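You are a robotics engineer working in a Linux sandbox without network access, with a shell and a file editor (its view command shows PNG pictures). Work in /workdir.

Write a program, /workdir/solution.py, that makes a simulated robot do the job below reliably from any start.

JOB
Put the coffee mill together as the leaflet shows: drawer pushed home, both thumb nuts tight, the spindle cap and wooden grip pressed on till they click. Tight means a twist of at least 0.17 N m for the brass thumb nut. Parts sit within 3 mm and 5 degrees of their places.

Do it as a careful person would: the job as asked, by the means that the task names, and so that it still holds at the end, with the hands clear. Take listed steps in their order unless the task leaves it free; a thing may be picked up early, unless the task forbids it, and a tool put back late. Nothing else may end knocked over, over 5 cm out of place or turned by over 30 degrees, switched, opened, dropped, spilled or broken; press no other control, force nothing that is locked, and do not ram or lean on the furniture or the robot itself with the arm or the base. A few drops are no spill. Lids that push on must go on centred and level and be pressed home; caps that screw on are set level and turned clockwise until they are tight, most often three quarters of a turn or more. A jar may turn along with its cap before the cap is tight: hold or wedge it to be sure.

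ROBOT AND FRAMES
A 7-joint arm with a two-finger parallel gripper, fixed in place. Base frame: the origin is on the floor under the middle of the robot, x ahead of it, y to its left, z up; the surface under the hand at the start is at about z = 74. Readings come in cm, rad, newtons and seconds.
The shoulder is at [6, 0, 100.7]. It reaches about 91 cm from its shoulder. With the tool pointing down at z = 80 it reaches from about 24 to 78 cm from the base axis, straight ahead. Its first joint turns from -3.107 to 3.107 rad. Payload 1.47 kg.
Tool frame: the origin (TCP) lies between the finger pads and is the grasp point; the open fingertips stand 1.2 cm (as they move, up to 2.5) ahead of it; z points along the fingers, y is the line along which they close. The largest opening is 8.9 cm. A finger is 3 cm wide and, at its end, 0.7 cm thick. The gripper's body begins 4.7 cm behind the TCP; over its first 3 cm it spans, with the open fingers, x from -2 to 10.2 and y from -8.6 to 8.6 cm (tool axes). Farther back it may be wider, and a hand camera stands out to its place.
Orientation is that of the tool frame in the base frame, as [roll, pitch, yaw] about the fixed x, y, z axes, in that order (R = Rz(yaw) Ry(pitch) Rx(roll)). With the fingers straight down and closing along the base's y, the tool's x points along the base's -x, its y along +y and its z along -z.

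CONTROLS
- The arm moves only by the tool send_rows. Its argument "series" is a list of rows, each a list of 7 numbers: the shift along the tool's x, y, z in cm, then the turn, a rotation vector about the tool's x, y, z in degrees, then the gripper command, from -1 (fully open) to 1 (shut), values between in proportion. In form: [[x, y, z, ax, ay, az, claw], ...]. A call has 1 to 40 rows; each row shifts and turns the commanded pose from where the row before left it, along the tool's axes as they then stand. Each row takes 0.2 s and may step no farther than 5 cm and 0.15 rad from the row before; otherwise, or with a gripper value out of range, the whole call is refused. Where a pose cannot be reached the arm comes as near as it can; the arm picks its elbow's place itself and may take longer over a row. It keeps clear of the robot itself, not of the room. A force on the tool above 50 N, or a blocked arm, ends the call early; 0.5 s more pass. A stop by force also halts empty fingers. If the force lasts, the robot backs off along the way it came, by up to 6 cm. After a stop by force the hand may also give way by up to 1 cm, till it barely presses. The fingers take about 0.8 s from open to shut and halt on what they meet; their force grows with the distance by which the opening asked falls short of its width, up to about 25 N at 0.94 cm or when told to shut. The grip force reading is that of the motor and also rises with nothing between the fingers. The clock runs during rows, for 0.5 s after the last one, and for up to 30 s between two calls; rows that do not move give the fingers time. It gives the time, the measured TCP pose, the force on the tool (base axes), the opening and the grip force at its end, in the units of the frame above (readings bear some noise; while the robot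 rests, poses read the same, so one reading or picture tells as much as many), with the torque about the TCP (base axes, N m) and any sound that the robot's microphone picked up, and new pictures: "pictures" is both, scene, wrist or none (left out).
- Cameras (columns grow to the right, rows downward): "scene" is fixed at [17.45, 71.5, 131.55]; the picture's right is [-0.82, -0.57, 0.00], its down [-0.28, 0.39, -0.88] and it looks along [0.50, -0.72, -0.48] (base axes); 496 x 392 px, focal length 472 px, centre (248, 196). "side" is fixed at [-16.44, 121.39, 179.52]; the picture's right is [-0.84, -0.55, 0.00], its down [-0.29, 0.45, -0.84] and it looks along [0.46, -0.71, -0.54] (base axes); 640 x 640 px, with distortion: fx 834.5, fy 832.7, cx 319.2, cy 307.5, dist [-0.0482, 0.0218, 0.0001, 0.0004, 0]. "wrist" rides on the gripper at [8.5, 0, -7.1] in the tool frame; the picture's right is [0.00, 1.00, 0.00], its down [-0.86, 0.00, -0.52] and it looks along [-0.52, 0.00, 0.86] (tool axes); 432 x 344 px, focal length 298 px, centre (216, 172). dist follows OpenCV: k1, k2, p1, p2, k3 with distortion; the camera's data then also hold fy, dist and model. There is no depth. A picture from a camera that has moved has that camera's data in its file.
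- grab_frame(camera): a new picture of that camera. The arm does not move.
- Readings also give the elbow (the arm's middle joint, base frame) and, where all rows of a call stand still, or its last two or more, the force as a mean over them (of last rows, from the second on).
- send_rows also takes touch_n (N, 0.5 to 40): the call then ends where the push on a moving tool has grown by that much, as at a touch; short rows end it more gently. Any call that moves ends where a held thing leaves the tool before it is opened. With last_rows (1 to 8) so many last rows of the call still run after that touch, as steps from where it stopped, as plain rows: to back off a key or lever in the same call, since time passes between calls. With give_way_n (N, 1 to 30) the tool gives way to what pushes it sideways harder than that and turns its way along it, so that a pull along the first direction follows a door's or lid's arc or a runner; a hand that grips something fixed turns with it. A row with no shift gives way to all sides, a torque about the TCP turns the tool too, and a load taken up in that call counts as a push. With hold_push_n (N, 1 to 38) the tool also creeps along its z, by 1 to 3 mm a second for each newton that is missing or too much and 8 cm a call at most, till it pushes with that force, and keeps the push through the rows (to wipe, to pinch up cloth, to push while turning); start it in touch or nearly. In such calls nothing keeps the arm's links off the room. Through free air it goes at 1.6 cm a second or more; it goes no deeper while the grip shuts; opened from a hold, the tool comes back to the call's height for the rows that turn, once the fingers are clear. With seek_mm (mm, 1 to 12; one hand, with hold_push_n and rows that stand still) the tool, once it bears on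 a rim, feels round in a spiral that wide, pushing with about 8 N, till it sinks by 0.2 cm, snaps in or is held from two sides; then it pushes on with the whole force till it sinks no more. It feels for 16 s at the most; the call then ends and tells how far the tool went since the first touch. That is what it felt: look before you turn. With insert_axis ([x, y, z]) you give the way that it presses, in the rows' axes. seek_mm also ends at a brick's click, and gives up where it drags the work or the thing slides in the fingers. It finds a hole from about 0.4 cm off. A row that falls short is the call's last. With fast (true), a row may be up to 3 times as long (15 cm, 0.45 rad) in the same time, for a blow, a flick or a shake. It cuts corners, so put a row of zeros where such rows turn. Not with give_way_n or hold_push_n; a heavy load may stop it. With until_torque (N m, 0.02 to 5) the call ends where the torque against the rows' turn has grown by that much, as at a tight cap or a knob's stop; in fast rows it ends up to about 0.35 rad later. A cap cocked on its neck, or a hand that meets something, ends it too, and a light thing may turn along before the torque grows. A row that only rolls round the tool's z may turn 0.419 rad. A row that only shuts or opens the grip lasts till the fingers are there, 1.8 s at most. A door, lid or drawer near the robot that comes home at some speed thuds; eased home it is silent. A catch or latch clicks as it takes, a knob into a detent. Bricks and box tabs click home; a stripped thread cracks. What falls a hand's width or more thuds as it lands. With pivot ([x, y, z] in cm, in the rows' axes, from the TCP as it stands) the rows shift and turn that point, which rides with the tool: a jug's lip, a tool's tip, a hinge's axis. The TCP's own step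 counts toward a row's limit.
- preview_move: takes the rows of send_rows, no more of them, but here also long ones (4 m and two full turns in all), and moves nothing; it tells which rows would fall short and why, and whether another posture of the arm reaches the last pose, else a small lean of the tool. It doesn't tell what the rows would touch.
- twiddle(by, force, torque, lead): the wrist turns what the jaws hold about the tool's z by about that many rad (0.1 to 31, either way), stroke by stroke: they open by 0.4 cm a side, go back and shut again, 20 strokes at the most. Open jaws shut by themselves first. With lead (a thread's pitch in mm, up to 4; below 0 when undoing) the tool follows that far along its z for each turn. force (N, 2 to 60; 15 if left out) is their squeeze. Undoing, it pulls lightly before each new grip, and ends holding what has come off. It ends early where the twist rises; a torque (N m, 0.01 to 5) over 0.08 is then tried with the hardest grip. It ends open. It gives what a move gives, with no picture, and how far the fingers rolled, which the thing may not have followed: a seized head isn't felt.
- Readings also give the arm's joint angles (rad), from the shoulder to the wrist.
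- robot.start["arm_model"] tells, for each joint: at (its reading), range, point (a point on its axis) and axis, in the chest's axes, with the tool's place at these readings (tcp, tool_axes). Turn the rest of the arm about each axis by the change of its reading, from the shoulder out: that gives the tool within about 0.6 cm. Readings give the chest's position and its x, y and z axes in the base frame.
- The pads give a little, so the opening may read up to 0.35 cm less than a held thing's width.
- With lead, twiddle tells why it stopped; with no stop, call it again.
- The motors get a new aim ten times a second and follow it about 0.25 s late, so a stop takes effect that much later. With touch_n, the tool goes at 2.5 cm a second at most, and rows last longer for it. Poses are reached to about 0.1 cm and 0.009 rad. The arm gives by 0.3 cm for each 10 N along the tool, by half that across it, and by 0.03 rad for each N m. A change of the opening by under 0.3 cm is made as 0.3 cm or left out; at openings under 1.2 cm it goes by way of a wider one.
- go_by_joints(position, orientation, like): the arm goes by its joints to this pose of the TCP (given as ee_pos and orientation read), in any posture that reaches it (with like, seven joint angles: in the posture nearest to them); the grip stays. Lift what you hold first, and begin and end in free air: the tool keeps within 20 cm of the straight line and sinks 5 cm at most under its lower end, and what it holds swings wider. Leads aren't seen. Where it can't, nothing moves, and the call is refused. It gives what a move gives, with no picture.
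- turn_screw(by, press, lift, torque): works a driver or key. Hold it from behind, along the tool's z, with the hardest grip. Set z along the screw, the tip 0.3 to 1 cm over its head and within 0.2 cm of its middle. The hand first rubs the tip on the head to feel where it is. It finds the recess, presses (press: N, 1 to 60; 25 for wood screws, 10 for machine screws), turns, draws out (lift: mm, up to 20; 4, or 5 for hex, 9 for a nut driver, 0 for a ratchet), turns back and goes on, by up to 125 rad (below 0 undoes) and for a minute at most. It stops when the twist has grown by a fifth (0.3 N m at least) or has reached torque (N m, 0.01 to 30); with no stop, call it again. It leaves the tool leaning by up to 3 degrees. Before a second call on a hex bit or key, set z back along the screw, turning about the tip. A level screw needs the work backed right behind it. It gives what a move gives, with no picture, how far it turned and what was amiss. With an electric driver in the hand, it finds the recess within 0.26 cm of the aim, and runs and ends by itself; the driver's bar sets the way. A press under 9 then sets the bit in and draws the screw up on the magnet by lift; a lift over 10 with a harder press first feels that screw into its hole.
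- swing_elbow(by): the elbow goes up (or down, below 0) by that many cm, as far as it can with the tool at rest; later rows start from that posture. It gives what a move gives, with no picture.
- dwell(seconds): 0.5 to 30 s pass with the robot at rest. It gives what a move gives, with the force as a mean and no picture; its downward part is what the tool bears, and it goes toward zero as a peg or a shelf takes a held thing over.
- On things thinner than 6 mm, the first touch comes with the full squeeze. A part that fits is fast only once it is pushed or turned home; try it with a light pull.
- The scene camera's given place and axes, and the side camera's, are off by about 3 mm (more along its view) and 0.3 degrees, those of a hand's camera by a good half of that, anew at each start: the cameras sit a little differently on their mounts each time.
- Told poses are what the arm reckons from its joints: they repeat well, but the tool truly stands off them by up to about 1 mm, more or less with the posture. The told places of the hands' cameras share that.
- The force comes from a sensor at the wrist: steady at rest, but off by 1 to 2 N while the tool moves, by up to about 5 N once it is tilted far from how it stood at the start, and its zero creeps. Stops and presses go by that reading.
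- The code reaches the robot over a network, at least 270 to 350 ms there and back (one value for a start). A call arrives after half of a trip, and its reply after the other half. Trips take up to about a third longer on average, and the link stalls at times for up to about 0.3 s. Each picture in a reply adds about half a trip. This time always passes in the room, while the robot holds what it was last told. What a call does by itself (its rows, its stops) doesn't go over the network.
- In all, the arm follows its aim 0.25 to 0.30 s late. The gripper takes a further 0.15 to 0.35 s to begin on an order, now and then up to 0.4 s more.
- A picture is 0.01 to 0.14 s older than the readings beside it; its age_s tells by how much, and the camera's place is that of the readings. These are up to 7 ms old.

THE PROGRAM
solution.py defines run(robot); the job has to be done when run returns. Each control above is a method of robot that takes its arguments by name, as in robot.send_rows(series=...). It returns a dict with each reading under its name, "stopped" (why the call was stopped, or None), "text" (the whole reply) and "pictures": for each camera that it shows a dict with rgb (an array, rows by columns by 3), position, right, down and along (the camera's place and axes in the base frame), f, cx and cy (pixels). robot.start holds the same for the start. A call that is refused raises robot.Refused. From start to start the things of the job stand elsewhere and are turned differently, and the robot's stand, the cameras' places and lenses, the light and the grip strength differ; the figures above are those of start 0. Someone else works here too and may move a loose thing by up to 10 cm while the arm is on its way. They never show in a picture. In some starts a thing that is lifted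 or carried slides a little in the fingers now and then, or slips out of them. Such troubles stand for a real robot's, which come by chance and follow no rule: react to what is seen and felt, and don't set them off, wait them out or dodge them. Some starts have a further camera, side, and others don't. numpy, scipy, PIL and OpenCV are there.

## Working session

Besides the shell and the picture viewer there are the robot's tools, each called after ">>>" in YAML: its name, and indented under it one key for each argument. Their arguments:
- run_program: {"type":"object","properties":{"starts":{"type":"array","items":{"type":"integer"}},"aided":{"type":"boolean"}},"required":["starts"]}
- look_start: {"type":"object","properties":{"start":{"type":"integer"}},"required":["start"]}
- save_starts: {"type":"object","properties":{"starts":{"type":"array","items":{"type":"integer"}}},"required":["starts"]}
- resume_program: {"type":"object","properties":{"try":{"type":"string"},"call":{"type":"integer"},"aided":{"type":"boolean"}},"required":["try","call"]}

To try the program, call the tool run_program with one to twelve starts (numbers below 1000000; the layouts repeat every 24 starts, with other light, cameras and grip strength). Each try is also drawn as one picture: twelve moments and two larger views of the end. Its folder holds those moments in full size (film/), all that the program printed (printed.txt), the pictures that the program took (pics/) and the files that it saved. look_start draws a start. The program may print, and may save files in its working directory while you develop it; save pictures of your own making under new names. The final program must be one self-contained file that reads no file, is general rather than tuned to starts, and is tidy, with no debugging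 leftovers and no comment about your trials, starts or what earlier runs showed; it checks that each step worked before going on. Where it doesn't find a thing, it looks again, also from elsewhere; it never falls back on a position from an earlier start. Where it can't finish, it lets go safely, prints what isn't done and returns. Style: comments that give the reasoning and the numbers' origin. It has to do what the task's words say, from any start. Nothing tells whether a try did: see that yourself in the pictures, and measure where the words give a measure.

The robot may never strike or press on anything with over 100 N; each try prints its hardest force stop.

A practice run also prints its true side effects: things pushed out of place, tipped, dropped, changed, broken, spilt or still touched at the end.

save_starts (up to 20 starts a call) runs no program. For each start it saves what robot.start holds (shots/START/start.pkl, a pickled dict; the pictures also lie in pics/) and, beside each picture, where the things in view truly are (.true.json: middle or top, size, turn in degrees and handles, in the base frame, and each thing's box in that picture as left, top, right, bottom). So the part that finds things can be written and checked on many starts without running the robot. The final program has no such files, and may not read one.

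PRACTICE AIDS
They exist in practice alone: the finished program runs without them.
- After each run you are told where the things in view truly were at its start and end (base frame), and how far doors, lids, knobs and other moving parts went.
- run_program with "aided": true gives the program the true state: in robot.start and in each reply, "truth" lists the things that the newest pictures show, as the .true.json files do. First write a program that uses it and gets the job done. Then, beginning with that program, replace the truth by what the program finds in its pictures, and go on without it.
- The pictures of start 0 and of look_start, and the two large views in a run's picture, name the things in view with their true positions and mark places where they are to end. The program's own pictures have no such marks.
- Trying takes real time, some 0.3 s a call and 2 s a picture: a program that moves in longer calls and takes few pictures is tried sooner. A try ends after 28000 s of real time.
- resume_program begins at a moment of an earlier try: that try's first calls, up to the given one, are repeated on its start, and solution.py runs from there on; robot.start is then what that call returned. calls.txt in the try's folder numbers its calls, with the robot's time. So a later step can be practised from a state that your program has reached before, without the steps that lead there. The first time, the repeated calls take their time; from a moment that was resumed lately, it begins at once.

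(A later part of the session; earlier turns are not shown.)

```bash
cd /workdir; for r in 016_start37 017_start85 021_start85 025_start85 028_start85; do echo "=== $r"; sed -n '/^def run/,$p' runs/$r/solution.py | tail -n +22 | cut -c1-260; done | head -230
```

```text
=== 016_start37
        A.look(name+'_b')
    def leave(name,w,pre=1.0):
        A.grip(G(w+pre)); A.go([*A.cp[:2],max(99,A.cp[2]+3)]); A.look(name+'_c'); tr(name)
    def p2():
        u=rz(-24)[:,0]; c=np.array([66.9,17.7,75.6])
        pick('pillar',c-1.6*u+[0,0,.5],down(-24,50),1.6)
        put('pillar',np.r_[M+6.8*ex,83+2.35+1.6]+.5*rz(-93)[:,0],down(-93,-40),1.6,6.9,hi=103); leave('pillar',1.6)
    def bridge():
        pick('bridge',[51,21-3.6,75.5],down(90),2.2)
        put('bridge',np.r_[M+3.6*ex,87.6],down(87),2.2,5.7); leave('bridge',2.2)
    def bush():
        pick('bush',[57,20,75.6],down(0),2.4)
        put('bush',np.r_[M,88.55],down(-3),2.4,5.7); leave('bush',2.4)
    def nut(k):
        xy,s=[([56.4,40.6],1),([48.3,38.6],-1)][k]
        pick('nut',[*xy,74.4],down(0),2.5)
        put('nut',np.r_[M+6.8*s*ex,88.9],down(-3-90*s),2.5,1.4,n=1)
        o=A.take(robot.twiddle(by=25,lead=1.0,torque=.25,force=25)); A.show('twiddle'); A.cp,A.cR=A.p,A.R; A.look('nut_t')
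    p2(); bridge(); bush(); nut(0)
=== 017_start85
        A.look(name+'_b')
    def leave(name,w,pre=1.0):
        A.grip(G(w+pre)); A.go([*A.cp[:2],max(99,A.cp[2]+3)]); A.look(name+'_c'); tr(name)
    def p2():
        u=rz(-24)[:,0]; c=np.array([66.9,17.7,75.6])
        pick('pillar',c-1.6*u+[0,0,.5],down(-24,50),1.6)
        put('pillar',np.r_[M+6.8*ex,83+2.35+1.6]+.5*rz(-93)[:,0],down(-93,-40),1.6,6.9,hi=103); leave('pillar',1.6)
    def bridge():
        pick('bridge',[51,21-3.6,75.5],down(90),2.2)
        put('bridge',np.r_[M+3.6*ex,87.6],down(87),2.2,5.7); leave('bridge',2.2)
    def bush():
        pick('bush',[57,20,75.6],down(0),2.4)
        put('bush',np.r_[M,88.55],down(-3),2.4,5.7); leave('bush',2.4)
    def nut(k):
        xy,s=[([56.4,40.6],1),([48.3,38.6],-1)][k]
        pick('nut',[*xy,74.4],down(0),2.5)
        put('nut',np.r_[M+6.8*s*ex,88.9],down(-3-90*s),2.5,1.4,n=1)
        o=A.take(robot.twiddle(by=25,lead=1.0,torque=.25,force=25)); A.show('twiddle'); A.cp,A.cR=A.p,A.R; A.look('nut_t')
    def p1():
        pick('pillar1',[73.3,6.6,77.0],down(-40),1.6,.8)
        put('pillar1',np.r_[M-6.8*ex,86.0],down(87),1.6,6.9); leave('pillar1',1.6)
    def p2():
        pick('pillar2',np.r_[70.6,38.7,76.8]+.4*rz(31)[:,0],down(31,25),1.6)
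        put('pillar2',np.r_[M+6.8*ex,85.8]+.4*rz(-3)[:,0],down(-3,25),1.6,6.9); leave('pillar2',1.6)
    def hopper():
        def pose(c,z,az,lean=20):
            u=rz(az)[:,0]
            R=rodr(np.radians(lean)*np.cross([0,0,1],u))@down(az+90)
            tp=np.array([*c,z+4.2])+5.45*u+R[:,2]*1.3
            return tp-R[:,2]*tip(.4),R
        A.g=G(2.4); p,R=pose([72.3,27.8],74.8,200)
        A.go([*A.cp[:2],100]); A.go([60,10,100],down(-60))
        A.go([*p[:2],100],R); A.go(p-R[:,2]*4); A.go(p,step=1); A.grip(1); A.show('hopper grip')
        A.go(p+[0,0,3],step=1)
        A.go(p+[0,0,20]); p,R=pose(M,94.8,177); A.go(p,R); held(.68)
        p,R=pose(M,88,177); A.go(p,step=.5,touch_n=4); A.show('down')
        p,R=pose(M,82.5,177); A.go(p,step=.2,touch_n=4); A.show('down')
        A.grip(G(2.0)); A.go(A.cp-R[:,2]*5); A.go(A.cp+[0,0,7]); A.look('hop6'); tr('bean')
    p1(); p2(); hopper(); bridge(); bush(); nut(0)
=== 021_start85
            A.go(p-[0,0,.5],step=.15,touch_n=F); A.show(f'  above seat {A.p[2]-p[2]:.2f}')
            if A.p[2]-p[2]<.15: break
        A.look(name+'_b')
    def leave(name,w,pre=1.0):
        A.grip(G(w+pre)); A.go([*A.cp[:2],max(99,A.cp[2]+3)]); A.look(name+'_c'); tr(name)
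    def p2():
        u=rz(-24)[:,0]; c=np.array([66.9,17.7,75.6])
        pick('pillar',c-1.6*u+[0,0,.5],down(-24,50),1.6)
        put('pillar',np.r_[M+6.8*ex,83+2.35+1.6]+.5*rz(-93)[:,0],down(-93,-40),1.6,6.9,hi=103); leave('pillar',1.6)
    def bridge():
        pick('bridge',[51,21-3.6,75.5],down(90),2.2)
        put('bridge',np.r_[M+3.6*ex,87.6],down(87),2.2,5.7); leave('bridge',2.2)
    def bush():
        pick('bush',[57,20,75.6],down(0),2.4)
        put('bush',np.r_[M,88.55],down(-3),2.4,5.7); leave('bush',2.4)
    def nut(k):
        xy,s=[([56.4,40.6],1),([48.3,38.6],-1)][k]
        pick('nut',[*xy,74.4],down(0),2.5)
        put('nut',np.r_[M+6.8*s*ex,88.9],down(-3-90*s),2.5,1.4,n=1)
        o=A.take(robot.twiddle(by=25,lead=1.0,torque=.25,force=25)); A.show('twiddle'); A.cp,A.cR=A.p,A.R; A.look('nut_t')
    def p1():
        pick('pillar1',[73.3,6.6,77.0],down(-40),1.6,.8)
        put('pillar1',np.r_[M-6.8*ex,86.0],down(87),1.6,6.9); leave('pillar1',1.6)
    def p2():
        pick('pillar2',np.r_[70.6,38.7,76.8]+.4*rz(31)[:,0],down(31,25),1.6)
        put('pillar2',np.r_[M+6.8*ex,85.8]+.4*rz(-3)[:,0],down(-3,25),1.6,6.9); leave('pillar2',1.6)
    def hopper():
        def pose(c,z,az,lean=20):
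            u=rz(az)[:,0]
            R=rodr(np.radians(lean)*np.cross([0,0,1],u))@down(az+90)
            tp=np.array([*c,z+4.2])+5.45*u+R[:,2]*1.3
            return tp-R[:,2]*tip(.4),R
        A.g=G(2.4); p,R=pose([72.3,27.8],74.8,200)
        A.go([*A.cp[:2],100]); A.go([60,10,100],down(-60))
        A.go([*p[:2],100],R); A.go(p-R[:,2]*4); A.go(p,step=1); A.grip(1); A.show('hopper grip')
        A.go(p+[0,0,3],step=1)
        A.go(p+[0,0,20]); p,R=pose(M,94.8,177); A.go(p,R); held(.68)
        p,R=pose(M,88,177); A.go(p,step=.5,touch_n=4); A.show('down')
        p,R=pose(M,82.5,177); A.go(p,step=.2,touch_n=4); A.show('down')
        A.grip(G(2.0)); A.go(A.cp-R[:,2]*5); A.go(A.cp+[0,0,7]); A.look('hop6'); tr('bean')
    c=np.r_[M-6.8*ex]
    A.g=G(8); A.go([60,0,104],down(0))
    R=down(180-3,-40); A.jump(A.viewpose(np.r_[M,89]-[0,-3,0],16,R)+[0,0,0],R); A.look('side')
    A.jump([62,-3,104],down(0))
    A.g=G(3.6); A.go([*M,100],down(-3)); A.go([*M,91.95]); A.grip(1); A.show('bush'); A.go([*M,92.3])
    for d in [(0,0),(0,-.08),(0,-.16),(.08,-.08),(-.08,-.08),(0,.08)]:
        A.go([*(M+d),92.3]); A.go([*(M+d),91.0],step=.1,touch_n=5); A.show(str(d))
        if A.p[2]<91.5: break
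        A.go([*(M+d),92.3])
    else:
        A.go([*(M+[0,-.05]),92.3]); A.go([*(M+[0,-.05]),90.5],step=.1,touch_n=25); A.show('hard')
    leave('bush',2.4)
    A.g=G(3.6); A.go([*c,99],down(80));A.go([*c,99],down(160)); A.go([*c,91.6]); A.look('n0')
    for k in range(7):
        A.grip(1); A.show('shut')
        o=A.take(robot.send_rows(series=[[0,0,0,0,0,20,1]]*15,until_torque=.2)); A.show('turn'); 
        A.cp,A.cR=A.p,A.R
        A.grip(G(3.4)); A.look(f'n{k+1}')
        y=np.degrees(np.arctan2(A.R[1,0],A.R[0,0]))
        A.go([*c,91.6],down((y+160)/2),turn=.14); A.go([*c,91.6],down(160),turn=.14)
        if o['stopped']: break
    A.go([*c,99],down(90))
=== 025_start85
            A.go(p-[0,0,.5],step=.15,touch_n=F); A.show(f'  above seat {A.p[2]-p[2]:.2f}')
            if A.p[2]-p[2]<.15: break
        A.look(name+'_b')
    def leave(name,w,pre=1.0):
        A.grip(G(w+pre)); A.go([*A.cp[:2],max(99,A.cp[2]+3)]); A.look(name+'_c'); tr(name)
    def p2():
        u=rz(-24)[:,0]; c=np.array([66.9,17.7,75.6])
        pick('pillar',c-1.6*u+[0,0,.5],down(-24,50),1.6)
        put('pillar',np.r_[M+6.8*ex,83+2.35+1.6]+.5*rz(-93)[:,0],down(-93,-40),1.6,6.9,hi=103); leave('pillar',1.6)
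    def bridge():
        pick('bridge',[51,21-3.6,75.5],down(90),2.2)
        put('bridge',np.r_[M+3.6*ex,87.6],down(87),2.2,5.7); leave('bridge',2.2)
    def bush():
        pick('bush',[57,20,75.6],down(0),2.4)
        put('bush',np.r_[M,88.55],down(-3),2.4,5.7); leave('bush',2.4)
    def nut(k):
        xy,s=[([56.4,40.6],1),([48.3,38.6],-1)][k]
        pick('nut',[*xy,74.4],down(0),2.5)
        put('nut',np.r_[M+6.8*s*ex,88.9],down(-3-90*s),2.5,1.4,n=1)
        o=A.take(robot.twiddle(by=25,lead=1.0,torque=.25,force=25)); A.show('twiddle'); A.cp,A.cR=A.p,A.R; A.look('nut_t')
    def p1():
        pick('pillar1',[73.3,6.6,77.0],down(-40),1.6,.8)
        put('pillar1',np.r_[M-6.8*ex,86.0],down(87),1.6,6.9); leave('pillar1',1.6)
    def p2():
        pick('pillar2',np.r_[70.6,38.7,76.8]+.4*rz(31)[:,0],down(31,25),1.6)
        put('pillar2',np.r_[M+6.8*ex,85.8]+.4*rz(-3)[:,0],down(-3,25),1.6,6.9); leave('pillar2',1.6)
    def hopper():
        def pose(c,z,az,lean=20):
            u=rz(az)[:,0]
            R=rodr(np.radians(lean)*np.cross([0,0,1],u))@down(az+90)
            tp=np.array([*c,z+4.2])+5.45*u+R[:,2]*1.3
            return tp-R[:,2]*tip(.4),R
        A.g=G(2.4); p,R=pose([72.3,27.8],74.8,200)
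        A.go([*A.cp[:2],100]); A.go([60,10,100],down(-60))
        A.go([*p[:2],100],R); A.go(p-R[:,2]*4); A.go(p,step=1); A.grip(1); A.show('hopper grip')
        A.go(p+[0,0,3],step=1)
        A.go(p+[0,0,20]); p,R=pose(M,94.8,177); A.go(p,R); held(.68)
        p,R=pose(M,88,177); A.go(p,step=.5,touch_n=4); A.show('down')
        p,R=pose(M,82.5,177); A.go(p,step=.2,touch_n=4); A.show('down')
        A.grip(G(2.0)); A.go(A.cp-R[:,2]*5); A.go(A.cp+[0,0,7]); A.look('hop6'); tr('bean')
    A.g=1
    o=A.take(robot.send_rows(series=[[0,0,0,0,0,2,1]]*12,hold_push_n=4)); A.show('twist'); A.cp,A.cR=A.p,A.R; tr('crank')
    o=A.take(robot.send_rows(series=[[0,0,0,0,0,-2,1]]*12,hold_push_n=4)); A.show('twist'); A.cp,A.cR=A.p,A.R; tr('crank')
    A.go(A.cp-[0,0,1],step=.1,touch_n=6); A.show('down')
    leave('crank',2.4)
    # lid
    A.g=G(2.4); p=np.r_[M-3.5*ey,91.3]; move(p,down(-3),102); A.grip(1); A.show('lid')
    o=A.take(robot.send_rows(series=[[.05,0,0,0,0,0,1]]*6,hold_push_n=3)); A.show('slide'); A.cp,A.cR=A.p,A.R
    leave('lid',1.4)
    pick('cap',[51.3,-36.5,75.0],down(0),1.8)
    put('cap',np.r_[M,92.2],down(-3),1.8,1.4,n=1)
    for F in (10,20,30,38):
        A.go(A.cp-[0,0,2],step=.1,touch_n=F); A.show(f'press {F}')
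        if 'click' in A.o['text']: print(A.o['text']); break
    A.look('cap_p'); leave('cap',1.8)
    R=down(0,-25)
    pick('grip',[50.5,-43.1,75.7],R,3.0)
    A.look('g2')
=== 028_start85
            A.go(p-[0,0,.5],step=.15,touch_n=F); A.show(f'  above seat {A.p[2]-p[2]:.2f}')
            if A.p[2]-p[2]<.15: break
        A.look(name+'_b')
    def leave(name,w,pre=1.0):
        A.grip(G(w+pre)); A.go([*A.cp[:2],max(99,A.cp[2]+3)]); A.look(name+'_c'); tr(name)
    def p2():
        u=rz(-24)[:,0]; c=np.array([66.9,17.7,75.6])
        pick('pillar',c-1.6*u+[0,0,.5],down(-24,50),1.6)
        put('pillar',np.r_[M+6.8*ex,83+2.35+1.6]+.5*rz(-93)[:,0],down(-93,-40),1.6,6.9,hi=103); leave('pillar',1.6)
    def bridge():
        pick('bridge',[51,21-3.6,75.5],down(90),2.2)
        put('bridge',np.r_[M+3.6*ex,87.6],down(87),2.2,5.7); leave('bridge',2.2)
    def bush():
        pick('bush',[57,20,75.6],down(0),2.4)
        put('bush',np.r_[M,88.55],down(-3),2.4,5.7); leave('bush',2.4)
    def nut(k):
        xy,s=[([56.4,40.6],1),([48.3,38.6],-1)][k]
        pick('nut',[*xy,74.4],down(0),2.5)
        put('nut',np.r_[M+6.8*s*ex,88.9],down(-3-90*s),2.5,1.4,n=1)
        o=A.take(robot.twiddle(by=25,lead=1.0,torque=.25,force=25)); A.show('twiddle'); A.cp,A.cR=A.p,A.R; A.look('nut_t')
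    def p1():
        pick('pillar1',[73.3,6.6,77.0],down(-40),1.6,.8)
        put('pillar1',np.r_[M-6.8*ex,86.0],down(87),1.6,6.9); leave('pillar1',1.6)
    def p2():
        pick('pillar2',np.r_[70.6,38.7,76.8]+.4*rz(31)[:,0],down(31,25),1.6)
        put('pillar2',np.r_[M+6.8*ex,85.8]+.4*rz(-3)[:,0],down(-3,25),1.6,6.9); leave('pillar2',1.6)
    def hopper():
        def pose(c,z,az,lean=20):
            u=rz(az)[:,0]
            R=rodr(np.radians(lean)*np.cross([0,0,1],u))@down(az+90)
            tp=np.array([*c,z+4.2])+5.45*u+R[:,2]*1.3
            return tp-R[:,2]*tip(.4),R
        A.g=G(2.4); p,R=pose([72.3,27.8],74.8,200)
        A.go([*A.cp[:2],100]); A.go([60,10,100],down(-60))
        A.go([*p[:2],100],R); A.go(p-R[:,2]*4); A.go(p,step=1); A.grip(1); A.show('hopper grip')
        A.go(p+[0,0,3],step=1)
        A.go(p+[0,0,20]); p,R=pose(M,94.8,177); A.go(p,R); held(.68)
        p,R=pose(M,88,177); A.go(p,step=.5,touch_n=4); A.show('down')
        p,R=pose(M,82.5,177); A.go(p,step=.2,touch_n=4); A.show('down')
        A.grip(G(2.0)); A.go(A.cp-R[:,2]*5); A.go(A.cp+[0,0,7]); A.look('hop6'); tr('bean')
    A.jump([50,-20,100],down(0))
    c=np.array([70.7,-39.4,0]); f=rz(-5)[:,0]
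    R=down(85)
    pick('dr',c-7.02*f+[0,0,77.0],R,.45,2); tr('drawer')
    A.go(A.cp+[0,0,5]); A.go([50,-35,88]); A.go([48,-20,88],down(0)); A.go([52,-6,88],down(-93)); tr('drawer')
    A.go([52,-6,77.5],step=.2,touch_n=4); A.show('down'); leave('drawer',.45,2)
    t=[t for t in robot.grab_frame(camera='scene')['truth'] if 'drawer' in t['name']][0]
```

```bash
cd /workdir; for r in 022_start85 026_start85 027_start85 028_start85; do echo "=== $r"; awk '/tr\(.bean.\)/{f=1;next} f' runs/$r/solution.py | cut -c1-220 | tail -22; grep -v '^   *\[' runs/$r/log.txt | cut -c1-200 | tail -22; done; tail -30 runs/027_start85/printed.txt | cut -c1-400
```

```text
=== 022_start85
    A.g=G(2); A.go([*M,100],down(-3)); A.go([*M,94.6]); A.grip(1); A.show('spindle')
    for r in (.06,.12,.2,.3):
        rows=A.rows([([*(M+r*rz(a)[:2,0]),94.6],None) for a in range(0,361,30)]+[([*M,94.6],None)])
        A.take(robot.send_rows(series=rows)); A.show(str(r)); tr('bush')
    A.grip(G(2)); A.go([*M,100]); tr('bush'); A.look('a')
    R=down(0,70); A.g=-1; A.go([50,-6.4,104]); A.jump(A.viewpose(np.r_[M,89],15,R),R); A.look('b')
    R=down(-90,0); A.jump([60,-6.4,104],down(0))
spindle t 764.9 p [68.93 -6.35 94.59] rpy [179.79  -0.11  -2.92] F [0.6, 0.1, 0.6] M [-0.01, 0.1, 0.0] open 0.61 27.2  ['mean force: [0.57, 0.09, 0.54]']
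0.06 t 768.6 p [68.93 -6.37 94.59] rpy [179.79  -0.11  -2.92] F [0.5, 0.7, 0.4] M [-0.11, 0.11, -0.01] open 0.61 27.1  []
0.12 t 772.8 p [68.95 -6.36 94.59] rpy [179.79  -0.17  -2.92] F [1.0, 0.4, 0.2] M [-0.12, 0.08, 0.0] open 0.61 27.8  []
0.2 t 777.0 p [68.92 -6.37 94.59] rpy [179.79  -0.29  -2.92] F [0.7, 0.0, 0.3] M [-0.11, 0.01, 0.0] open 0.61 27.1  []
0.3 t 781.2 p [68.88 -6.41 94.57] rpy [179.79  -0.29  -2.92] F [0.8, -0.3, 0.5] M [-0.08, -0.01, 0.0] open 0.61 27.4  []
=== 026_start85
    def press(c,z,R):
        A.g=1; A.go([*c,z+4.5],R); A.grip(1); A.go([*c,z+1.5],step=.15,touch_n=4); A.show(f'top at {A.p[2]-2.47:.2f}')
        for F in (10,20,30,38):
            o=A.take(robot.send_rows(series=[[0,0,0,0,0,0,1]]*15,hold_push_n=F)); A.show(f'press {F} top {A.p[2]-2.47:.2f}')
            if 'click' in A.o['text']: print(A.o['text']); break
        A.cp,A.cR=A.p,A.R
        A.go([*c,z+4.5],R)
    press(M+[.05,0],94,down(-3)); A.g=G(4); A.go([*M,101]); A.look('cap_d'); tr('crank')
    A.go([52,-10,101],down(0))
    R=down(0,-25)
    A.g=G(4.2); A.go([50,-30,95],down(0)); A.go([50,-43,90],R)
    p=np.array([50.3,-43.1,75.6])-R[:,2]*tip(3); A.go(p+[0,0,4]); A.look('g0'); A.go(p,step=.5); A.grip(1); A.show('grip'); A.look('g1'); A.go(p+[0,0,8]); A.look('g2')
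    A.go([50,-30,103],down(0,20)); A.go([55,-15,104],down(0,65)); A.look('g3')
top at 93.81 t 1090.2 p [69.05 -6.41 96.28] rpy [179.79   0.    -3.09] F [0.1, 0.2, 1.0] M [-0.03, 0.06, -0.01] open 0.0 22.3 stopped in row 20: the force on the tool changed by as much as was asked; 
press 10 top 93.78 t 1094.2 p [69.06 -6.42 96.25] rpy [179.68  -0.63  -3.09] F [0.4, -0.1, 9.5] M [0.0, 0.08, -0.02] open 0.0 21.9  ['mean force: [-0.09, -0.23, 9.06]', 'stops so far: 1, the hardest a
press 20 top 93.78 t 1098.0 p [69.21 -6.48 96.25] rpy [179.56  -1.09  -3.09] F [-2.3, 0.0, 19.9] M [-0.09, 0.15, 0.0] open 0.0 21.9  ['mean force: [-2.44, 0.03, 18.87]', 'stops so far: 1, the hardest 
press 30 top 93.76 t 1101.9 p [69.23 -6.47 96.23] rpy [179.51  -1.49  -3.21] F [-5.5, -0.1, 29.7] M [-0.09, 0.23, -0.02] open 0.0 21.9  ['mean force: [-5.41, -0.05, 29.01]', 'heard: snap', 'stops so f
press 38 top 93.74 t 1105.8 p [69.25 -6.48 96.21] rpy [179.51  -1.66  -3.21] F [-9.4, 0.3, 37.3] M [-0.08, 0.3, -0.02] open 0.0 21.6  ['mean force: [-9.34, 0.34, 37.25]', 'stops so far: 1, the hardest
grip t 1123.6 p [ 51.34 -43.1   77.68] rpy [179.91  25.38  -0.11] F [1.2, -0.5, 4.9] M [0.08, 0.1, -0.03] open 2.75 27.6  ['mean force: [0.92, -0.63, 4.68]', 'stops so far: 1, the hardest at 52 N']
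=== 027_start85
    def press(c,z,R):
        A.g=1; A.go([*c,z+4.5],R); A.grip(1); A.go([*c,z+.5],step=.15,touch_n=4); A.show(f'top at {A.p[2]-2.47:.2f}')
        for F in (10,20,30,38):
            o=A.take(robot.send_rows(series=[[0,0,0,0,0,0,1]]*15,hold_push_n=F)); A.show(f'press {F} top {A.p[2]-2.47:.2f}')
            if 'heard' in A.o['text']: break
        A.cp,A.cR=A.p,A.R
        A.go([*c,z+4.5],R)
    A.g=1
    off=np.array([1.62,.09,-1.81]); pin=np.array([67.83,-15.3,93.0])
    A.go(pin+[0,0,6]-off); A.go(pin+[0,0,2.5]-off); A.look('a'); tr('grip')
    for i in range(2):
        A.go(pin+[0,.1,-.5]-off,step=.15,touch_n=4); A.show(f'foot {(A.p+off)[2]-2:.2f}')
    A.look('b'); tr('grip')
    A.grip(G(4)); A.go(A.cp+[-3,0,6]); A.look('c'); tr('grip')
    A.go([62,-15,102],down(-3))
    press([67.8,-15.45],96,down(-3)); A.g=G(4); A.go([66,-12,103]); A.look('d'); tr('grip'); tr('crank'); tr('cap')
foot 91.36 t 1141.0 p [ 66.15 -15.4   95.17] rpy [-179.91  -65.09   -0.11] F [-0.5, 0.7, 1.5] M [0.04, 0.0, -0.07] open 2.75 28.1 stopped in row 19: the force on the tool changed by as much as was ask
foot 91.35 t 1142.7 p [ 66.17 -15.4   95.16] rpy [-179.79  -65.37   -0.17] F [-0.4, 0.7, 1.5] M [0.02, 0.0, -0.08] open 2.75 28.2 stopped in row 4: the force on the tool changed by as much as was aske
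top at 95.29 t 1158.6 p [ 67.88 -15.5   97.76] rpy [180.02   0.    -2.98] F [0.8, 0.7, 0.9] M [-0.11, 0.1, 0.0] open 0.0 21.5 stopped in row 22: the force on the tool changed by as much as was asked; 
press 10 top 95.14 t 1162.5 p [ 67.87 -15.47  97.61] rpy [179.97  -0.57  -2.92] F [0.2, 0.6, 9.9] M [-0.1, 0.13, 0.02] open 0.0 21.0  ['mean force: [0.2, 0.74, 8.71]', 'heard: snap', 'stops so far: 1,
=== 028_start85
    A.jump([50,-20,100],down(0))
    c=np.array([70.7,-39.4,0]); f=rz(-5)[:,0]
    R=down(85)
    pick('dr',c-7.02*f+[0,0,77.0],R,.45,2); tr('drawer')
    A.go(A.cp+[0,0,5]); A.go([50,-35,88]); A.go([48,-20,88],down(0)); A.go([52,-6,88],down(-93)); tr('drawer')
    A.go([52,-6,77.5],step=.2,touch_n=4); A.show('down'); leave('drawer',.45,2)
    t=[t for t in robot.grab_frame(camera='scene')['truth'] if 'drawer' in t['name']][0]
    c=np.array([*t['centre'][:2],0]); f=rz(t['yaw']-90)[:,0]
    pick('dr2',c+4.55*f+[0,0,77.6],down(t['yaw']),1.0,2); tr('drawer')
    f=-np.r_[ey,0]; z=77.6+1.15+tip(1); m=np.r_[M,z]
    A.go(m+f*(6.6+11.3+.5+.7),down(-93)); A.look('in0'); tr('drawer')
    A.go(m+f*(6.6+3.5),step=.4,touch_n=5); A.show('in'); A.look('in1'); tr('drawer')
    A.grip(G(2)); A.go(A.cp+[0,0,4]); tr('drawer'); A.look('in2')
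    A.g=1; m=np.r_[M,76.9+2.47]; A.go(m+f*16+[0,0,5],down(-3)); A.go(m+f*16); A.look('in3')
    for F in (3,6,10,15):
        A.go(m+f*9,step=.2,touch_n=F); A.show(f'push {F} {(A.p-m)@f:.2f}'); tr('drawer')
    A.go(A.cp+f*3); A.go(A.cp+[0,0,12]); A.look('in4')
dr grip t 11.9 p [ 63.64 -38.77  79.41] rpy [-180.02    0.11   85.2 ] F [-0.3, -0.5, 0.3] M [0.07, -0.05, 0.03] open 0.48 27.0  ['mean force: [-0.32, -0.4, 0.3]']
lift t 13.7 p [ 63.65 -38.69  81.4 ] rpy [-179.91   -0.17   85.08] F [-0.4, 0.0, -1.2] M [0.05, 0.02, 0.0] open 0.48 26.7  []
down t 35.9 p [52.05 -6.05 78.62] rpy [179.91   0.11 -92.93] F [-1.0, 0.0, 0.7] M [0.1, -0.1, 0.02] open 0.48 26.8 stopped in row 9: the force on the tool changed by as much as was asked; th []
dr2 grip t 47.5 p [40.57 -5.26 80.1 ] rpy [179.97  -0.11 -93.39] F [-0.3, -0.1, 0.0] M [0.0, -0.04, 0.01] open 0.99 27.6  ['mean force: [-0.42, 0.02, 0.22]']
lift t 49.5 p [40.57 -5.25 82.16] rpy [179.91  -0.11 -93.39] F [-0.4, 0.4, -1.1] M [-0.06, -0.01, 0.0] open 0.99 28.0  []
in t 58.2 p [58.84 -5.86 81.28] rpy [179.97  -0.11 -92.88] F [-0.4, 0.1, -1.0] M [-0.02, -0.02, 0.0] open 0.99 28.0  []
push 3 11.17 t 74.3 p [57.75 -5.82 79.34] rpy [179.97  -0.4   -3.21] F [-0.4, 0.6, 0.0] M [-0.07, 0.02, 0.0] open 0.0 22.2 stopped in row 27: the force on the tool changed by as much as was asked; t [
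push 6 11.16 t 76.3 p [57.76 -5.82 79.38] rpy [-180.02   -0.11   -3.21] F [-0.8, 0.5, 0.1] M [-0.04, 0.02, 0.0] open 0.0 22.3 stopped in row 3: the force on the tool changed by as much as was asked; t
push 10 11.15 t 78.4 p [57.77 -5.82 79.38] rpy [179.91   0.29  -3.21] F [-0.6, 0.5, 0.3] M [-0.05, 0.03, 0.0] open 0.0 22.8 stopped in row 4: the force on the tool changed by as much as was asked; th 
push 15 11.15 t 80.8 p [57.76 -5.84 79.34] rpy [-180.02    0.17   -3.04] F [-1.5, 0.4, 0.1] M [-0.06, -0.07, 0.0] open 0.0 21.8 stopped in row 5: the force on the tool changed by as much as was asked;
```

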